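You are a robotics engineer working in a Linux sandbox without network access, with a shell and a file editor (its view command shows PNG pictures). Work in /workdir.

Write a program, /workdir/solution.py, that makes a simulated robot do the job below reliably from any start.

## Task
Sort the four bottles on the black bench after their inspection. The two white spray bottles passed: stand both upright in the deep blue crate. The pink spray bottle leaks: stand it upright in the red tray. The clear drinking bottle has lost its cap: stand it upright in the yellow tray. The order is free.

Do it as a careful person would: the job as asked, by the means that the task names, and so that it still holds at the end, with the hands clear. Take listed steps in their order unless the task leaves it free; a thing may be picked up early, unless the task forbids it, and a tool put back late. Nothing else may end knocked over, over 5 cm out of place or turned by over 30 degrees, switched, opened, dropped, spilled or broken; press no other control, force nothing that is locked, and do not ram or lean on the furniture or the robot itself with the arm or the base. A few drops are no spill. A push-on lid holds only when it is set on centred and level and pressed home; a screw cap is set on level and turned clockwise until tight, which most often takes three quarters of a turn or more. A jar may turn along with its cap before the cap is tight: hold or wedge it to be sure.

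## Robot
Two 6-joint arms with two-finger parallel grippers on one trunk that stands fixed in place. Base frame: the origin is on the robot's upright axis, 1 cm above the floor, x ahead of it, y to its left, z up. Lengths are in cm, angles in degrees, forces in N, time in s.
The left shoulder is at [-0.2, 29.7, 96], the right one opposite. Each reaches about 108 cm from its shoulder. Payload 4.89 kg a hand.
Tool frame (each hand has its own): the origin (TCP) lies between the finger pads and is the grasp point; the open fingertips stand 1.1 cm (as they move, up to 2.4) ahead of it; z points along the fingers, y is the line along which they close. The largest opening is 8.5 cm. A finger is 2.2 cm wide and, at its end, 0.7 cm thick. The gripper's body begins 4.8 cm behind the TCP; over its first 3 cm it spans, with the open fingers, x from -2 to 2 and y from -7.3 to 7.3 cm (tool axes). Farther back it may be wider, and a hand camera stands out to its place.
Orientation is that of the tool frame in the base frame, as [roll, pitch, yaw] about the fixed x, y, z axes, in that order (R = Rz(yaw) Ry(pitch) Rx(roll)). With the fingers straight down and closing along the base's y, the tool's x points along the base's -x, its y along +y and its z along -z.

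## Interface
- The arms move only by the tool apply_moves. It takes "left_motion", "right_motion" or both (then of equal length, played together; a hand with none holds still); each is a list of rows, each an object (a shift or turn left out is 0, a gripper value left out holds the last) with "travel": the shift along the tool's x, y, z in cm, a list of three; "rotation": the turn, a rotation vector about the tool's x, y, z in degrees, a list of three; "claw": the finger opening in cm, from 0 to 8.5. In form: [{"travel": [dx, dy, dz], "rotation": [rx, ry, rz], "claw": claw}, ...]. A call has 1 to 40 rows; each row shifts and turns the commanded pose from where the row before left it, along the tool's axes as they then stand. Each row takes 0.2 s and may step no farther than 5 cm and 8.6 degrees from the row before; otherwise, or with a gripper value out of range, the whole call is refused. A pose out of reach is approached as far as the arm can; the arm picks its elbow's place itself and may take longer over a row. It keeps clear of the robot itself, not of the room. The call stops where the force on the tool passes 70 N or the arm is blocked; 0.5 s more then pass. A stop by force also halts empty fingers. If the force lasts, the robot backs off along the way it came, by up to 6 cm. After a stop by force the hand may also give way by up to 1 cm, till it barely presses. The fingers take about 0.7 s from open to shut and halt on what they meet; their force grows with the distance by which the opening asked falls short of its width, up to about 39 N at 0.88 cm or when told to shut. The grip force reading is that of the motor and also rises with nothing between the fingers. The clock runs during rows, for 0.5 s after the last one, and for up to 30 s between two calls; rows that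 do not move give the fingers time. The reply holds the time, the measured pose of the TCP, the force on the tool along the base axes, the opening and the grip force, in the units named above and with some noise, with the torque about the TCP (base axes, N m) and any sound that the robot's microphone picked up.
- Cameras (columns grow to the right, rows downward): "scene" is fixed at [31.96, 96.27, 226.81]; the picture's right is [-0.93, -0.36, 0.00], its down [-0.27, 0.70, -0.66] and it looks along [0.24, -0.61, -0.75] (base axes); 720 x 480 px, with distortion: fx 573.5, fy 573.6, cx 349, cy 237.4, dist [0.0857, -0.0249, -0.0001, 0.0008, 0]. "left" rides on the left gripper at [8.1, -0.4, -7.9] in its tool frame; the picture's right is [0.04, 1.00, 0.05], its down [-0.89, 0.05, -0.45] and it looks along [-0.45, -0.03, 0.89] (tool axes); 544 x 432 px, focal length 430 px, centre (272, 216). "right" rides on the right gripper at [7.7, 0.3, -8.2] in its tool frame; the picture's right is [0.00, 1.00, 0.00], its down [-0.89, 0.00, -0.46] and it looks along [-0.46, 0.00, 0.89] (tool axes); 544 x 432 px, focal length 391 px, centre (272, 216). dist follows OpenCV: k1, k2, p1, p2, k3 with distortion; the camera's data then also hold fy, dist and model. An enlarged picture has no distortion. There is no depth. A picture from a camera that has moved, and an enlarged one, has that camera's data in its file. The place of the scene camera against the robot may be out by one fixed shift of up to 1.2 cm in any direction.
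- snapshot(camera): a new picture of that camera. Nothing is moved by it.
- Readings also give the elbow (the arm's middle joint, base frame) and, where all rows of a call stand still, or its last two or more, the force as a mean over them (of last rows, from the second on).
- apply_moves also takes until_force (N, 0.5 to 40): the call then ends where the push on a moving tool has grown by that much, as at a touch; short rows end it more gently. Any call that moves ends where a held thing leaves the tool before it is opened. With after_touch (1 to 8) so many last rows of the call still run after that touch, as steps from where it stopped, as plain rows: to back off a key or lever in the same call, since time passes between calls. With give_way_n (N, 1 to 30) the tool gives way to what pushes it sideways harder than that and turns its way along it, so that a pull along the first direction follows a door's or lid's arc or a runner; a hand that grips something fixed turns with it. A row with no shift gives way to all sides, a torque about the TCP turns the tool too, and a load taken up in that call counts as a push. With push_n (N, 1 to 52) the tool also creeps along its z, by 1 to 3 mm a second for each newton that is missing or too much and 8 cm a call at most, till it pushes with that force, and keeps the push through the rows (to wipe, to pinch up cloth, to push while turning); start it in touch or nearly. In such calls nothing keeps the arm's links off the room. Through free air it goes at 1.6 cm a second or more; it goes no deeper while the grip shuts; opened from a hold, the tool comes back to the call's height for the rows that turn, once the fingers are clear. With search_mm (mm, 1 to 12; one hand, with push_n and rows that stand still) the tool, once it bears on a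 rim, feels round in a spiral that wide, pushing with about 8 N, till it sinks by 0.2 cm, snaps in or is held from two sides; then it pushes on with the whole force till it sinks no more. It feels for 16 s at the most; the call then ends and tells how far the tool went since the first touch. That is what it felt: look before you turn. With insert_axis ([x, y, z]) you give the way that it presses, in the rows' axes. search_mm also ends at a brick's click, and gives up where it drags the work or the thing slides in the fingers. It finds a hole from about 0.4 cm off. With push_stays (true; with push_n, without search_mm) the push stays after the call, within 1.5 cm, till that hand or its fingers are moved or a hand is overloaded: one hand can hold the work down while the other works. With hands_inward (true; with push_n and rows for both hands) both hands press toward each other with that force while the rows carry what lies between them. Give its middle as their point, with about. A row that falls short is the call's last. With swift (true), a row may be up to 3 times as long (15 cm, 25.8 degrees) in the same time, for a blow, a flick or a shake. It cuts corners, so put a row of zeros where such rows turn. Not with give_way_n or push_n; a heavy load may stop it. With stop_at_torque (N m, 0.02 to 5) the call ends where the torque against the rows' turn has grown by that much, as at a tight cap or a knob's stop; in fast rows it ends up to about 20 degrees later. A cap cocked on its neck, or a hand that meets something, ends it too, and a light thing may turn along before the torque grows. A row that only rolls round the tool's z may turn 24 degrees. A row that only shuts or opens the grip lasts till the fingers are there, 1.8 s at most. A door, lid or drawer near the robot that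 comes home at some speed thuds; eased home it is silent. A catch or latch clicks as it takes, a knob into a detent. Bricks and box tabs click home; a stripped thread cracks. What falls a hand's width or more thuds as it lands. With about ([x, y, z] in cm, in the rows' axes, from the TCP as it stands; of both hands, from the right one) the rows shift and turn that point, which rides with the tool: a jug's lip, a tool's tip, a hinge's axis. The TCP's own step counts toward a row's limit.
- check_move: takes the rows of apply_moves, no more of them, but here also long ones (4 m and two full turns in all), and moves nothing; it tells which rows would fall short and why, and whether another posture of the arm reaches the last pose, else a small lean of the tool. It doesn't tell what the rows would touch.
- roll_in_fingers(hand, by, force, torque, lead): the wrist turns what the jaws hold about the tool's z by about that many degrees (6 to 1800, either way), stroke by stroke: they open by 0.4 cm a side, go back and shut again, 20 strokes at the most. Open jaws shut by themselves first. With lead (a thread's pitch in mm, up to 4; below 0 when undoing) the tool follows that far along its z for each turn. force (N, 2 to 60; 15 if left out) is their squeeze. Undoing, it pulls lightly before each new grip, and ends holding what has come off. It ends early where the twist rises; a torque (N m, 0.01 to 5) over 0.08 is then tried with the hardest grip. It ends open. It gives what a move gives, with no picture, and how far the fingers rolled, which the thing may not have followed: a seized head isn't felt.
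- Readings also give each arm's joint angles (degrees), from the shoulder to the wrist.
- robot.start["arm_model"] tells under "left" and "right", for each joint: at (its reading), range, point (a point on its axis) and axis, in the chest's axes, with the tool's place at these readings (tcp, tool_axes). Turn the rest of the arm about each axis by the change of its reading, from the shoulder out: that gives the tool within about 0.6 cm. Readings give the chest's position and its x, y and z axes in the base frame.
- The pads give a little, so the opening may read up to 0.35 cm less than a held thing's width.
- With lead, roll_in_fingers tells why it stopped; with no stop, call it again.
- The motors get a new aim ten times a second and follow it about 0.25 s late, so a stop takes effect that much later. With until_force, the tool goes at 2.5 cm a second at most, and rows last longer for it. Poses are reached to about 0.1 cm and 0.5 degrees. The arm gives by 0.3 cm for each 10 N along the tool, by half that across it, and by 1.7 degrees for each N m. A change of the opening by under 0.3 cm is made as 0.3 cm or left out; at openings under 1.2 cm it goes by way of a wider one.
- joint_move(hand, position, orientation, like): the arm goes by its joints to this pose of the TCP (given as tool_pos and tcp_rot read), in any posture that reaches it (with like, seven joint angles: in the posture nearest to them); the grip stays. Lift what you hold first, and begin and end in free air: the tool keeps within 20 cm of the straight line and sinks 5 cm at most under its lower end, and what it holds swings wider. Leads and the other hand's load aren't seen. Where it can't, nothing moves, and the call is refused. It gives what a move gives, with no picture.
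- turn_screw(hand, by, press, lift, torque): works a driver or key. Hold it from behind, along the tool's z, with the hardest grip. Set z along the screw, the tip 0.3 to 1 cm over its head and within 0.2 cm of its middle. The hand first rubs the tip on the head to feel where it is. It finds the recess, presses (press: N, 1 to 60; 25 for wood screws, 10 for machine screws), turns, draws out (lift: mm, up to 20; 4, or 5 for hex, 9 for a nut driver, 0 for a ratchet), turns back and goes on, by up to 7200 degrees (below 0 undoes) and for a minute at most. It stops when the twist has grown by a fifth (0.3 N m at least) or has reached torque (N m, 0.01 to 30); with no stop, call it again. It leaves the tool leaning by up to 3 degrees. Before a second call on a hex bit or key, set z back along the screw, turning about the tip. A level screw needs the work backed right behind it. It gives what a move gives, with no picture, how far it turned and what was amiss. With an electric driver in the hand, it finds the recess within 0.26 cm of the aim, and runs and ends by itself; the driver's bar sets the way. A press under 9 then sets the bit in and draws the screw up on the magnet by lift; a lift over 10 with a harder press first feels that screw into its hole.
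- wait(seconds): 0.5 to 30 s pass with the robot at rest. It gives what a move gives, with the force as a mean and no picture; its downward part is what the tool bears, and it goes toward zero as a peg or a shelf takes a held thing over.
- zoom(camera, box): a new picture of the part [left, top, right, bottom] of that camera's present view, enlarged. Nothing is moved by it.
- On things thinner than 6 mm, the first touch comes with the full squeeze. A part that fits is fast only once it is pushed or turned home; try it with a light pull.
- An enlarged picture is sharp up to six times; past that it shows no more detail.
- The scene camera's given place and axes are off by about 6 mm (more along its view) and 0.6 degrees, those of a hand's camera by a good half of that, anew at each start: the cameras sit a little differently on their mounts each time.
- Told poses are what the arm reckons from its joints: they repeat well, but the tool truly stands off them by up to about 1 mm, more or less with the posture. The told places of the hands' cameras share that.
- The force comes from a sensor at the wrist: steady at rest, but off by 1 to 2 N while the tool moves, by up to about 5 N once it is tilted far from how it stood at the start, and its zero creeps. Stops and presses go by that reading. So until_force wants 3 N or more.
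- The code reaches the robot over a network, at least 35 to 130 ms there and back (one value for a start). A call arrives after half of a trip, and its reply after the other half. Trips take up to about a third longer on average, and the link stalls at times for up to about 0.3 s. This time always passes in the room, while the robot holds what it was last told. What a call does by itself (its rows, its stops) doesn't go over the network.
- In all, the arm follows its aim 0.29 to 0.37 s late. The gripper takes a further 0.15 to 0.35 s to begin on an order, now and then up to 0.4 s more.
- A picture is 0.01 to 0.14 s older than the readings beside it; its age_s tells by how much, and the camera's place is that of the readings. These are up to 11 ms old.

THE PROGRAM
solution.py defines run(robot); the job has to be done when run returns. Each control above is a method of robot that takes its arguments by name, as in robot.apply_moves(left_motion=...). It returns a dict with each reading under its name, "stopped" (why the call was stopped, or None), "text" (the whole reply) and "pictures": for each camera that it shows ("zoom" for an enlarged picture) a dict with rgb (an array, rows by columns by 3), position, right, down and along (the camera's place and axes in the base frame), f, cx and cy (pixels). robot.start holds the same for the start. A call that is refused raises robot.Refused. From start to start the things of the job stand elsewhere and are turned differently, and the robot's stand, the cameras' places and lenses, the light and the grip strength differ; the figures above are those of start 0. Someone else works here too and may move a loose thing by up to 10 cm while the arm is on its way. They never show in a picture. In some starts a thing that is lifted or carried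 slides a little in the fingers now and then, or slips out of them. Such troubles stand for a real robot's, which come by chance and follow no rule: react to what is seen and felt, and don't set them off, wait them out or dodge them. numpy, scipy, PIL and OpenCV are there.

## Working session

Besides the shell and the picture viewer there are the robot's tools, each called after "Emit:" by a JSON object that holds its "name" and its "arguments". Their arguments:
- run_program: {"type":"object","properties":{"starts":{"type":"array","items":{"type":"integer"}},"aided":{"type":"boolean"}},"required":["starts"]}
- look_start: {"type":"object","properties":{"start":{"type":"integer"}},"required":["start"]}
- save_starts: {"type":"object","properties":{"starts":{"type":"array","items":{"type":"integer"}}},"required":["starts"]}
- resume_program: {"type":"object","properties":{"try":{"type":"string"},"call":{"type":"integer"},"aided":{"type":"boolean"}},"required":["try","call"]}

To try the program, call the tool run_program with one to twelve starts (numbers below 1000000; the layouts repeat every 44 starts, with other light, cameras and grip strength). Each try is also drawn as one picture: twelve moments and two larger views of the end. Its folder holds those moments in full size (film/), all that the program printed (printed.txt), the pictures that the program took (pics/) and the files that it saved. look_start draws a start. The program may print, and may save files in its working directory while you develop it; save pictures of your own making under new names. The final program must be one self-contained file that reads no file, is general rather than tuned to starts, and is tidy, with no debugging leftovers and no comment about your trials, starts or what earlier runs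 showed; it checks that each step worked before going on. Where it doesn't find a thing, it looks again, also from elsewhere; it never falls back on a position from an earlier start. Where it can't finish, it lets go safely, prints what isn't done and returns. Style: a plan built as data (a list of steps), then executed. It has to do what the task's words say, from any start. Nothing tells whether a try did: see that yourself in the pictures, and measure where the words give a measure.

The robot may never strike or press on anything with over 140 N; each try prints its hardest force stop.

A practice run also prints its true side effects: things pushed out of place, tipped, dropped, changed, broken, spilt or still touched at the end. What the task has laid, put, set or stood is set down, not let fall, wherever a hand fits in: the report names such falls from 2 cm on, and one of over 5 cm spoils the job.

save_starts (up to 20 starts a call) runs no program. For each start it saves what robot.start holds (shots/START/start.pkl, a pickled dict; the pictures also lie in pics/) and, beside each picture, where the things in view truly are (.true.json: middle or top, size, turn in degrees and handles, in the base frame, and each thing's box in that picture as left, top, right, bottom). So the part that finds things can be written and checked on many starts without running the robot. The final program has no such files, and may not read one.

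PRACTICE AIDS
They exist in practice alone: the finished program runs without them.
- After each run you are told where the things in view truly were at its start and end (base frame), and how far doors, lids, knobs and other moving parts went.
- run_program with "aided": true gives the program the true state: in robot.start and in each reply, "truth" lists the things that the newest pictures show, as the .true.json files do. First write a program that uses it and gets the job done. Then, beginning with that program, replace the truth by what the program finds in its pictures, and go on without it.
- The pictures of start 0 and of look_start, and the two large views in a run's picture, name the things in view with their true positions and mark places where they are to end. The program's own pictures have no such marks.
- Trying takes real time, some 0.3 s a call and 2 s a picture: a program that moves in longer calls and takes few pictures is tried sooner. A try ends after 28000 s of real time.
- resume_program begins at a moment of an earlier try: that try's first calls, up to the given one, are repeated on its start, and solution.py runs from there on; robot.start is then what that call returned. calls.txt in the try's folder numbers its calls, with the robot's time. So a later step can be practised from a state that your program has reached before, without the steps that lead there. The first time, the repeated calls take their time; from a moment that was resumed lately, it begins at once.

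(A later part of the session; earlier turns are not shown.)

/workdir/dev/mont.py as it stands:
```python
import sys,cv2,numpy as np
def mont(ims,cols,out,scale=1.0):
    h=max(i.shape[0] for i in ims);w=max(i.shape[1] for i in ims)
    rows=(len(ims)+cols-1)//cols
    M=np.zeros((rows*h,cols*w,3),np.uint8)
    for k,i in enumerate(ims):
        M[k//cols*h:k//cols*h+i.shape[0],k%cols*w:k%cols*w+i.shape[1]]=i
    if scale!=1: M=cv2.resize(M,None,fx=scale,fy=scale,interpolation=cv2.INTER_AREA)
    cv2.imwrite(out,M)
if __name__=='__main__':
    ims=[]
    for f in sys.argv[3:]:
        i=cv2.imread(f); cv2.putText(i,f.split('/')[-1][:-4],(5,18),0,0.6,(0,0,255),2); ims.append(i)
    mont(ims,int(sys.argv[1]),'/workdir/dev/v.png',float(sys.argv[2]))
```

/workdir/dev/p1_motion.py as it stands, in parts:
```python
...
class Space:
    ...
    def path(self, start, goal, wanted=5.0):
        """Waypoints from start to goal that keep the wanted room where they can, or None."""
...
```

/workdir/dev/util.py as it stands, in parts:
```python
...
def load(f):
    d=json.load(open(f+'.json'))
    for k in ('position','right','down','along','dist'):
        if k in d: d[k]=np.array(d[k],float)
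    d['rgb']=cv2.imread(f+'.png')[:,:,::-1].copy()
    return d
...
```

```bash
cd /workdir; ls dev runs | tr '\n' ' '; cat >> dev/util.py <<'E'
import pickle,glob
def loadlog(d):
    L=pickle.load(open(d+'/log.pkl','rb'))
    for e in L['log']: e['pic']['rgb']=cv2.imdecode(e['pic']['rgb'],1)
    return L
E
python3 - <<'E'
import sys;sys.path.insert(0,'/workdir/dev')
from util import *
L=loadlog('runs/006_start11')
ims=[e['pic']['rgb'][::-1,::-1,::-1] for e in L['log'] if e['tag']=='survey' and e['cam']!='scene']
mont(ims,4,'dev/v.png',0.8)
E
```

```text
dev: aided1.py exp2.py kin.py m0.png m12.png m6.png mont.py p0_head.py p1_motion.py p3_plan.py quiet.py summ.py t_ik.py t_plan.py truth.py util.py v.png v2.png  runs: 003_start0 004_start0 005_start13 005_start4 005_start5 005_start8 006_start0 006_start11 006_start12 006_start14 006_start17 006_start2 006_start21 006_start24 006_start3 006_start6 006_start7 006_start9 007_start9 008_start9 009_start13 009_start21 009_start5 009_start9 
```

View /workdir/dev/v.png

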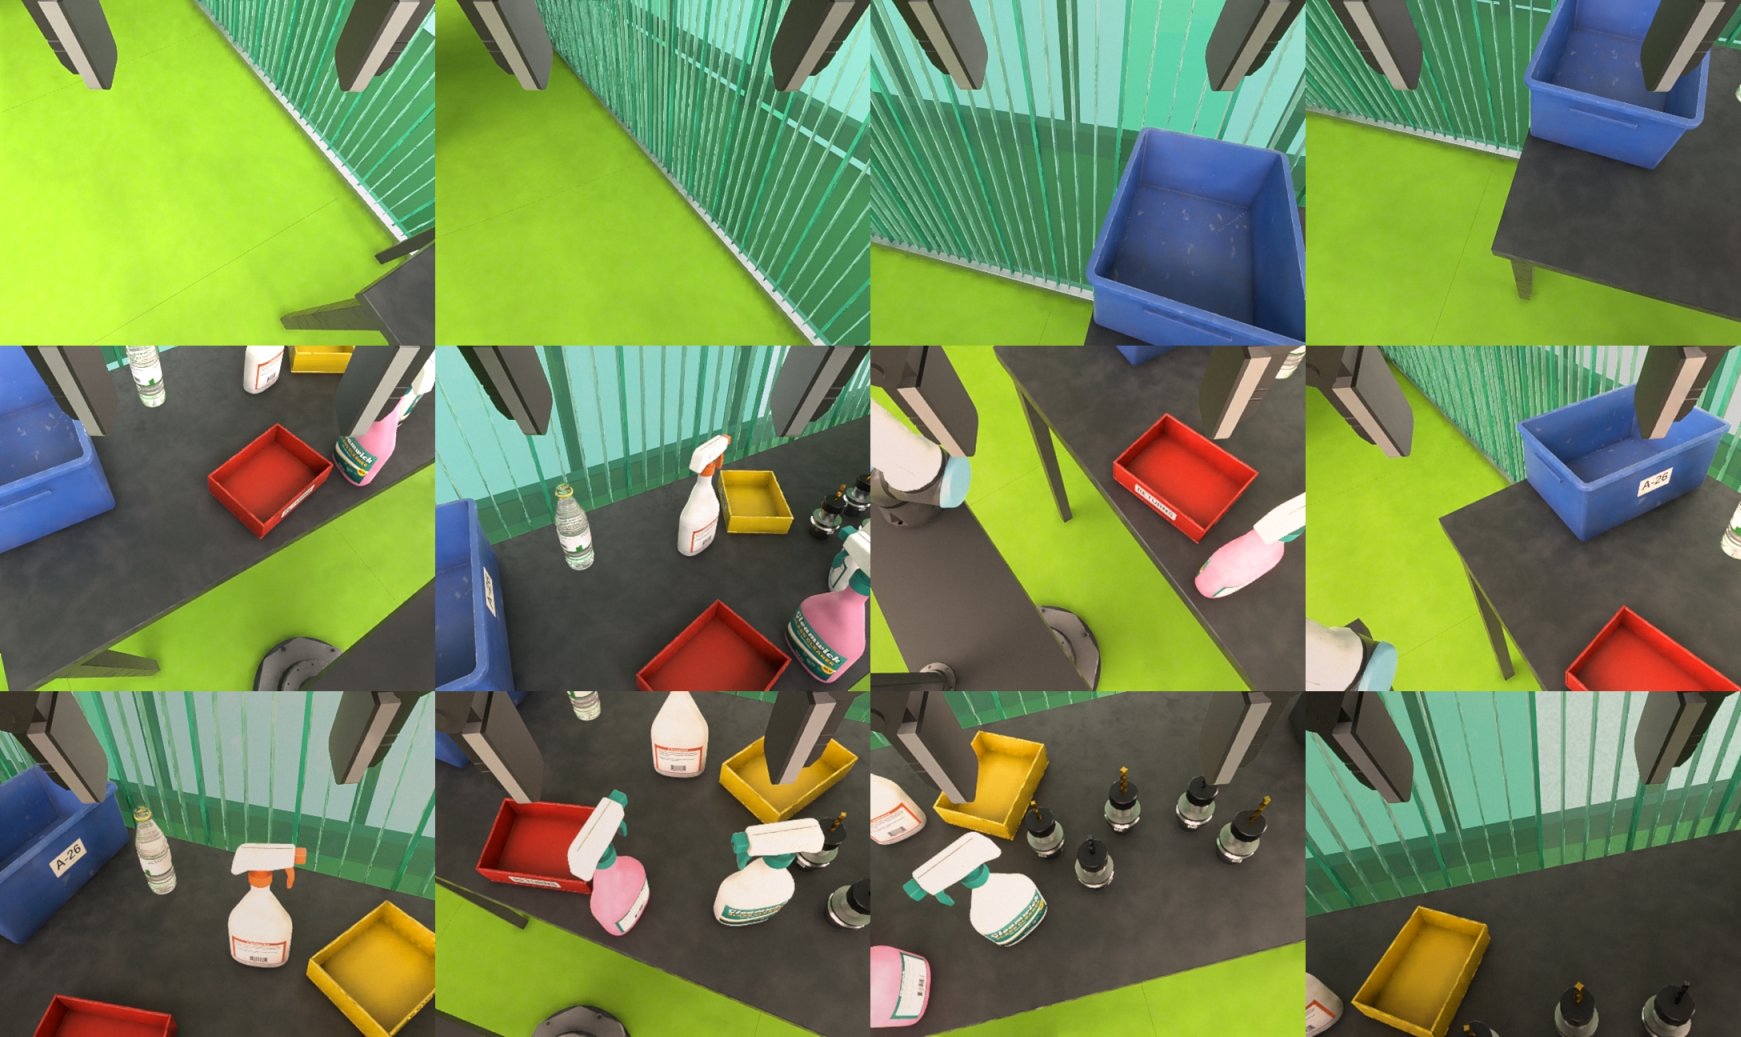

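```bash
cd /workdir && ls dev runs shots | head -150 && cat dev/p0_head.py dev/p1_motion.py
```

```text
dev:
aided1.py
exp2.py
kin.py
m0.png
m12.png
m6.png
mont.py
p0_head.py
p1_motion.py
p3_plan.py
quiet.py
summ.py
t_ik.py
t_plan.py
truth.py
util.py
v.png
v2.png

runs:
003_start0
004_start0
005_start13
005_start4
005_start5
005_start8
006_start0
006_start11
006_start12
006_start14
006_start17
006_start2
006_start21
006_start24
006_start3
006_start6
006_start7
006_start9
007_start9
008_start9
009_start13
009_start21
009_start5
009_start9

shots:
0
1
10
11
12
13
14
15
16
17
18
19
2
20
21
22
23
24
25
26
27
28
29
3
30
31
32
33
4
44
45
46
5
51
57
6
7
8
88
9
"""Sort four inspected bottles into a crate and two trays.

The bench is surveyed with all three cameras and shape models are fitted to the
pictures. From that a plan is built as a list of steps and executed. Every step
checks its outcome; when the bench is not as expected, the plan is built anew.

Lengths are in cm, angles in degrees, forces in N. A tool pose is
[x, y, z, azimuth, tilt]: the fingers point along the azimuth, by the tilt below
level, and close along a level line.
"""
from dataclasses import dataclass, field, replace

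import cv2
import numpy as np
from scipy.sparse import csr_matrix
from scipy.sparse.csgraph import dijkstra
from scipy.spatial import cKDTree
from scipy.spatial.transform import Rotation

PINK = "pink spray bottle"
WHITE_ORANGE = "white spray bottle with the orange collar"
WHITE_TEAL = "white spray bottle with the teal collar"
CLEAR = "clear drinking bottle"
CRATE, RED_TRAY, YELLOW_TRAY = "blue crate", "red tray", "yellow tray"

GOALS = {WHITE_ORANGE: CRATE, WHITE_TEAL: CRATE, PINK: RED_TRAY, CLEAR: YELLOW_TRAY}
CONTAINERS = (CRATE, RED_TRAY, YELLOW_TRAY)
HANDS = ("left", "right")

# Nominal length, width and height; the fit to the pictures scales them.
SIZES = {PINK: (10.5, 5.8, 27.0), WHITE_ORANGE: (10.5, 5.8, 27.0), WHITE_TEAL: (10.5, 5.8, 27.0),
         CLEAR: (6.4, 6.4, 21.3), CRATE: (40.0, 30.0, 18.0),
         RED_TRAY: (20.0, 15.0, 5.5), YELLOW_TRAY: (20.0, 15.0, 5.5)}
CONTAINER_FLOOR = 0.5
UP = np.array([0.0, 0.0, 1.0])


class Setback(Exception):
    """A step did not work out, or the bench is not as the plan assumed."""


def wrap(angle):
    return (angle + 180.0) % 360.0 - 180.0


def heading(angle):
    """Level unit vectors for compass angles."""
    angle = np.radians(angle)
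    return np.stack([np.cos(angle), np.sin(angle), np.zeros_like(angle)], -1)


def bearing(vector):
    return np.degrees(np.arctan2(vector[..., 1], vector[..., 0]))


def dot(a, b):
    return np.sum(a * b, -1)


def norm(a):
    return np.linalg.norm(a, axis=-1)


def upright(yaw):
    """The axes of a thing that stands, turned by yaw."""
    return np.column_stack([heading(yaw), heading(yaw + 90.0), UP])


@dataclass
class Thing:
    """A bottle or container: the middle of its foot and its axes (x toward a nozzle)."""
    name: str
    foot: np.ndarray
    axes: np.ndarray
    scale: np.ndarray = field(default_factory=lambda: np.ones(3))

    @property
    def yaw(self):
        return float(bearing(self.axes[:, 0]))

    @property
    def lean(self):
        return float(np.degrees(np.arccos(np.clip(self.axes[2, 2], -1, 1))))

    @property
    def size(self):
        return self.scale * SIZES[self.name]

    def to_base(self, points):
        return (np.asarray(points) * self.scale) @ self.axes.T + self.foot

    def to_own(self, points):
        return (np.asarray(points) - self.foot) @ self.axes


# ---------------------------------------------------------------- arms and paths

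JOINT_LOW = np.array([-100.0, -42.0, 14.0, -55.0, 22.0, -165.0])
JOINT_HIGH = np.array([100.0, 85.0, 150.0, 235.0, 158.0, 165.0])
WRIST_RADIUS_MIN = 20.0
POSE_METRIC = np.array([1.0, 1.0, 1.0, 0.35, 0.35])


def tool_axes(poses):
    """The tool's x, y and z axes at these poses."""
    tilt = np.radians(poses[..., 4:5])
    z = heading(poses[..., 3]) * np.cos(tilt) - UP * np.sin(tilt)
    y = heading(poses[..., 3] + 90.0)
    return np.cross(y, z), y, z


def tool_frame(pose):
    return np.column_stack(tool_axes(pose))


def backed(pose, distance):
    """The pose drawn back along the fingers."""
    return shifted(pose, -distance * tool_axes(pose)[2])


def shifted(pose, shift):
    result = np.array(pose, float)
    result[..., :3] += shift
    return result


def line(start, end, spacing=2.0):
    count = int(np.ceil(norm((end - start) * POSE_METRIC) / spacing))
    return np.linspace(start, end, max(count, 1) + 1)


def hand_spheres(gap):
    """Spheres (x, y, z, radius) in the tool frame that cover wrist, gripper and camera."""
    body = [(0, 0, z, 4.3) for z in (-27, -23, -19, -15, -11.5)]
    body += [(0, 0, -8, 3.4), (8, 0, -8.3, 2.5), (5.3, 0, -11, 1.6), (-5, 0, -8.5, 2.3)]
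    finger = [(0.35, 1.0, 1.1), (0.45, -1.0, 1.2), (1.6, -3.2, 1.8), (1.9, -5.8, 2.1)]
    return np.array(body + [(0, side * (gap / 2 + out), z, radius)
                            for side in (-1, 1) for out, z, radius in finger], float)


def bottle_spheres(bottle):
    """Spheres in the base frame that cover a bottle."""
    if bottle.name == CLEAR:
        spheres = [(0, 0, z, 3.5) for z in (2.2, 5.5, 9, 12.5)] + [(0, 0, 17, 2.3)]
    else:
        spheres = [(x, 0, z, 3.2) for x in (-2.5, 2.5) for z in (2, 5.5, 9.5)]
        spheres += [(0, 0, 14, 3.4), (0, 0, 19, 2.0), (4, 0, 22, 2.0), (4, 0, 25.5, 2.0), (-2.5, 0, 24.5, 2.3)]
    spheres = np.array(spheres, float)
    return np.column_stack([bottle.to_base(spheres[:, :3]), spheres[:, 3]])


def in_tool(spheres, pose):
    return np.column_stack([(spheres[:, :3] - pose[:3]) @ tool_frame(pose), spheres[:, 3]])


def block(middle, yaw, half, rounding=0.0):
    """An upright box with rounded edges, as a row of an obstacle table."""
    return [*middle, *heading(yaw)[:2], *(np.asarray(half) - rounding), rounding]


def thing_blocks(thing):
    """The boxes that cover a bottle or the walls of a container."""
    length, width, height = thing.size
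    if thing.name in CONTAINERS:
        wall = 1.4 if thing.name == CRATE else 0.2
        parts = [((s * (length / 2 - wall), 0, height / 2), (wall, width / 2, height / 2), 0) for s in (-1, 1)]
        parts += [((0, s * (width / 2 - wall), height / 2), (length / 2, wall, height / 2), 0) for s in (-1, 1)]
        return [block(thing.foot + thing.axes @ middle, thing.yaw, half) for middle, half, _ in parts]
    if thing.name == CLEAR:
        parts = [((0, 0, 7), (3.2, 3.2, 10), 3.2), ((0, 0, 18), (1.7, 1.7, 4), 1.7)]
    else:
        parts = [((0, 0, 5.5), (5.3, 2.9, 8), 2.3), ((0, 0, 14), (3.2, 2.3, 3), 2.0),
                 ((0, 0, 20), (1.7, 1.7, 4.5), 1.7), ((0.85, 0, 24.7), (5, 1.3, 2.3), 0.5),
                 ((4.1, 0, 22), (0.7, 0.7, 2.4), 0.3)]
    return [block(thing.to_base(middle), thing.yaw, half * thing.scale, rounding)
            for middle, half, rounding in parts]


def block_distance(points, blocks):
    """The distance of each point to the nearest of the boxes."""
    points, blocks = np.asarray(points, np.float32), np.asarray(blocks, np.float32)
    dx, dy, dz = (points[..., k, None] - blocks[:, k] for k in range(3))
    u = np.maximum(np.abs(dx * blocks[:, 3] + dy * blocks[:, 4]) - blocks[:, 5], 0)
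    v = np.maximum(np.abs(dy * blocks[:, 3] - dx * blocks[:, 4]) - blocks[:, 6], 0)
    w = np.maximum(np.abs(dz) - blocks[:, 7], 0)
    return (np.sqrt(u * u + v * v + w * w) - blocks[:, 8]).min(-1)


def sphere_gap(first, second):
    """The least gap between two sets of spheres, for each pose."""
    a, b = first[..., :3], second[..., :3]
    square = dot(a, a)[..., :, None] + dot(b, b)[..., None, :] - 2 * a @ np.swapaxes(b, -1, -2)
    return (np.sqrt(np.maximum(square, 0)) - first[..., :, None, 3] - second[..., None, :, 3]).min((-1, -2))


# The robot's mast, head and mounting plate, and the limit of the free floor on its right.
FIXED_BLOCKS = [block((-6, 0, 115), 0, (5, 5, 40), 5), block((0, 0, 157), 0, (13, 13, 15), 3),
                block((3, 0, 78), 0, (15, 56, 8)), block((0, -140, 120), 0, (45, 50, 120))]


class Arm:
    """Closed-form kinematics of one arm in its elbow-up posture."""

    def __init__(self, hand, start):
        model = start["arm_model"][hand]
        points, axes = np.array(model["point"]), np.array(model["axis"])
        self.side = 1.0 if hand == "left" else -1.0
        self.base = np.array(start["chest position"]) + points[0]
        self.shoulder_offset = norm(points[1] - points[0])
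        self.upper = norm(np.cross(points[3] - points[1], axes[1]))
        self.fore = norm(np.cross(points[4] - points[3], axes[1]))
        self.offset = abs((points[5] - points[0]) @ axes[1])
        self.wrist = abs((points[6] - points[5]) @ axes[5])
        self.tool = abs((np.array(model["tcp"]) - points[5]) @ axes[6])

    def around(self, outward, radius, height, tilt, turn=0.0):
        """A pose by its angle (away from the other arm) and distance from this arm's base."""
        azimuth = self.side * outward
        x, y, _ = self.base + radius * heading(azimuth)
        return np.array([x, y, self.base[2] + height, azimuth + self.side * turn, tilt])

    def facing(self, poses):
        """The same poses, with the azimuth counted from the side that faces away from the base."""
        poses = np.array(poses, float)
        radial = bearing(poses[..., :3] - self.base)
        poses[..., 3] = radial + wrap(poses[..., 3] - radial)
        return poses

    def solve(self, poses, tool_spheres):
        """For each pose: joint angles, their slack to the limits, and spheres on links and tool."""
        x, y, z = tool_axes(poses)
        hub = poses[:, :3] - self.tool * z - self.base
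        radius = norm(hub[:, :2])
        swing = bearing(hub) + self.side * np.degrees(np.arcsin(self.offset / np.maximum(radius, self.offset)))
        ahead, inward = heading(swing), heading(swing - self.side * 90.0)
        link = self.side * np.cross(inward, z)
        link /= np.maximum(norm(link), 1e-9)[:, None]
        wrist = hub - self.wrist * link - self.offset * inward
        bend = np.arccos(np.clip((dot(wrist, wrist) - self.upper ** 2 - self.fore ** 2)
                                 / (2 * self.upper * self.fore), -1, 1))
        lean = (np.arctan2(dot(wrist, ahead), wrist[:, 2])
                - np.arctan2(self.fore * np.sin(bend), self.upper + self.fore * np.cos(bend)))
        pitch = np.degrees(lean + bend - np.arctan2(-link[:, 2], dot(link, ahead)))
        roll = np.arctan2(self.side * dot(x, np.cross(z, link)), -dot(x, link))
        joints = np.column_stack([wrap(-self.side * swing), np.degrees(lean), np.degrees(bend),
                                  wrap(pitch - 100.0) + 100.0,
                                  np.degrees(np.arccos(np.clip(dot(z, inward), -1, 1))), np.degrees(roll)])
        slack = np.minimum(joints - JOINT_LOW, JOINT_HIGH - joints).min(1)
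        slack = np.minimum(slack, 3 * (radius - WRIST_RADIUS_MIN))

        elbow = self.upper * (ahead * np.sin(lean)[:, None] + UP * np.cos(lean)[:, None])
        links = [(elbow * part + self.shoulder_offset * inward, size)
                 for part, size in ((0, 7), (0.2, 6.5), (0.4, 5.5), (0.6, 5.5), (0.8, 6.5), (1, 7.5))]
        links += [(0 * elbow, 7.5), (elbow + 7 * inward, 6.5), (elbow, 6.5)]
        links += [(elbow + (wrist - elbow) * part, 4.8) for part in np.linspace(0.15, 0.9, 7)]
        links += [(wrist + step * inward, 4.4) for step in (-2, 2.5, 7.5)]
        links += [(wrist + self.offset * inward + step * link, 4.4) for step in (-2.5, 1.5, 5.5)]
        arm = np.stack([np.column_stack([centre + self.base, np.full(len(poses), size)])
                        for centre, size in links], 1)
        tool = np.empty((len(poses), len(tool_spheres), 4))
        tool[..., :3] = poses[:, None, :3] + tool_spheres[:, :3] @ np.stack([x, y, z], 1)
        tool[..., 3] = tool_spheres[:, 3]
        return joints, slack, arm, tool

    def spheres(self, pose, gap=8.5):
        _, _, arm, tool = self.solve(pose[None], hand_spheres(gap))
        return np.vstack([arm[0], tool[0]])


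@dataclass
class Space:
    """What one arm, with what its hand holds, has to keep clear of."""
    arm: Arm
    blocks: list
    other_arm: np.ndarray
    tool_spheres: np.ndarray

    def clearance(self, poses):
        """The room to spare at each pose; below zero where it collides or is out of reach."""
        poses = np.asarray(poses)
        _, slack, arm, tool = self.arm.solve(poses.reshape(-1, 5), self.tool_spheres)
        room = np.where(slack < 0, -1.0, 1.5 + slack / 3)
        good = slack >= 0
        if good.any():
            arm, tool = arm[good], tool[good]
            spheres = np.concatenate([arm[:, 2:6], arm[:, 7:], tool], 1)
            room[good] = np.min([room[good],
                                 (block_distance(spheres[..., :3], self.blocks) - spheres[..., 3]).min(1),
                                 sphere_gap(spheres, self.other_arm) - 4.0,
                                 sphere_gap(tool[:, 3:], arm[:, :15])], 0)
        return room.reshape(poses.shape[:-1])

    def path(self, start, goal, wanted=5.0):
        """Waypoints from start to goal that keep the wanted room where they can, or None."""
        ends = self.clearance(np.array([start, goal]))
        least = min(1.0, ends.min() - 0.2)

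        def strain(room):
            return 1.0 + 12.0 * np.clip(1.0 - room / wanted, 0, None) ** 2

        def cost(a, b):
            room = self.clearance(line(a, b))
            if room.min() < least:
                return np.inf
            return 2.0 + norm((b - a) * POSE_METRIC) * strain(room).mean()

        if ends[1] < 0:
            return None
        if cost(start, goal) < 3.0 + 1.1 * norm((goal - start) * POSE_METRIC):
            return [start, goal]
        for count, spread in ((900, 1.0), (4000, 1.8)):
            nodes = self._samples(start, goal, count, spread)
            room = self.clearance(nodes)
            keep = np.r_[True, True, room[2:] > max(least, 0.5)]
            route = self._search(nodes[keep], strain(room[keep]), cost)
            if route is not None:
                return self._straightened(route, cost)
        return None

    def _samples(self, start, goal, count, spread):
        random = np.random.default_rng(count)
        above = [shifted(end, UP * rise) for end in (start, goal) for rise in range(3, 34, 3)]
        nodes = start + random.uniform(-0.1, 1.1, (count, 1)) * (goal - start)
        nodes[:, :2] += random.normal(0, 11 * spread, (count, 2))
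        nodes[:, 2] += random.uniform(-4, 30, count)
        nodes[:, 3] += random.uniform(0, 1, count) ** 2 * (bearing(nodes[:, :3] - self.arm.base) - nodes[:, 3])
        nodes[:, 3] += random.normal(0, 12 * spread, count)
        return np.vstack([start, goal, above, nodes])

    @staticmethod
    def _search(nodes, strain, cost):
        """The cheapest route from node 0 to node 1; an edge is checked only once it is needed."""
        count = len(nodes)
        scaled = nodes * POSE_METRIC
        near = cKDTree(scaled).query(scaled, min(16, count))[1]
        pairs = np.column_stack([np.repeat(np.arange(count), near.shape[1]), near.ravel()])
        first, second = np.unique(np.sort(pairs[pairs[:, 0] != pairs[:, 1]]), axis=0).T
        weights = 2.0 + norm(scaled[first] - scaled[second]) * (strain[first] + strain[second]) * 0.55
        unchecked = {pair: k for k, pair in enumerate(zip(first, second))}
        for _ in range(400):
            graph = csr_matrix((weights, (first, second)), (count, count))
            total, before = dijkstra(graph, directed=False, indices=1, return_predecessors=True)
            if not np.isfinite(total[0]):
                return None
            route = [0]
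            while route[-1] != 1:
                route.append(before[route[-1]])
            fresh = [pair for pair in map(tuple, np.sort(np.column_stack([route[:-1], route[1:]])))
                     if pair in unchecked]
            if not fresh:
                return nodes[route]
            for pair in fresh:
                weights[unchecked.pop(pair)] = cost(*nodes[list(pair)])
        return None

    @staticmethod
    def _straightened(route, cost):
        best = [(0.0, [route[0]])]
        for pose in route[1:]:
            best.append(min(((total + cost(way[-1], pose), way + [pose]) for total, way in best),
                            key=lambda option: option[0]))
        return best[-1][1]


def motion_rows(position, frame, waypoints, stride):
    """Rows for apply_moves that lead from the measured pose through the waypoints, eased at corners."""
    rows = []
    for start, end in zip(waypoints[:-1], waypoints[1:]):
        length = max(norm((end - start)[:3]), norm((end - start)[3:]) / 1.7)
        steps = np.convolve(np.ones(max(int(np.ceil(length / stride)), 1)), np.ones(3))
        for part in np.cumsum(steps) / steps.sum():
            pose = start + part * (end - start)
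            turn = Rotation.from_matrix(frame.T @ tool_frame(pose)).as_rotvec(degrees=True)
            turn *= min(1.0, 8.5 / max(norm(turn), 1e-9))
            rows.append({"travel": (frame.T @ (pose[:3] - position)).tolist(), "rotation": turn.tolist()})
            position, frame = pose[:3], frame @ Rotation.from_rotvec(turn, degrees=True).as_matrix()
    return rows
```

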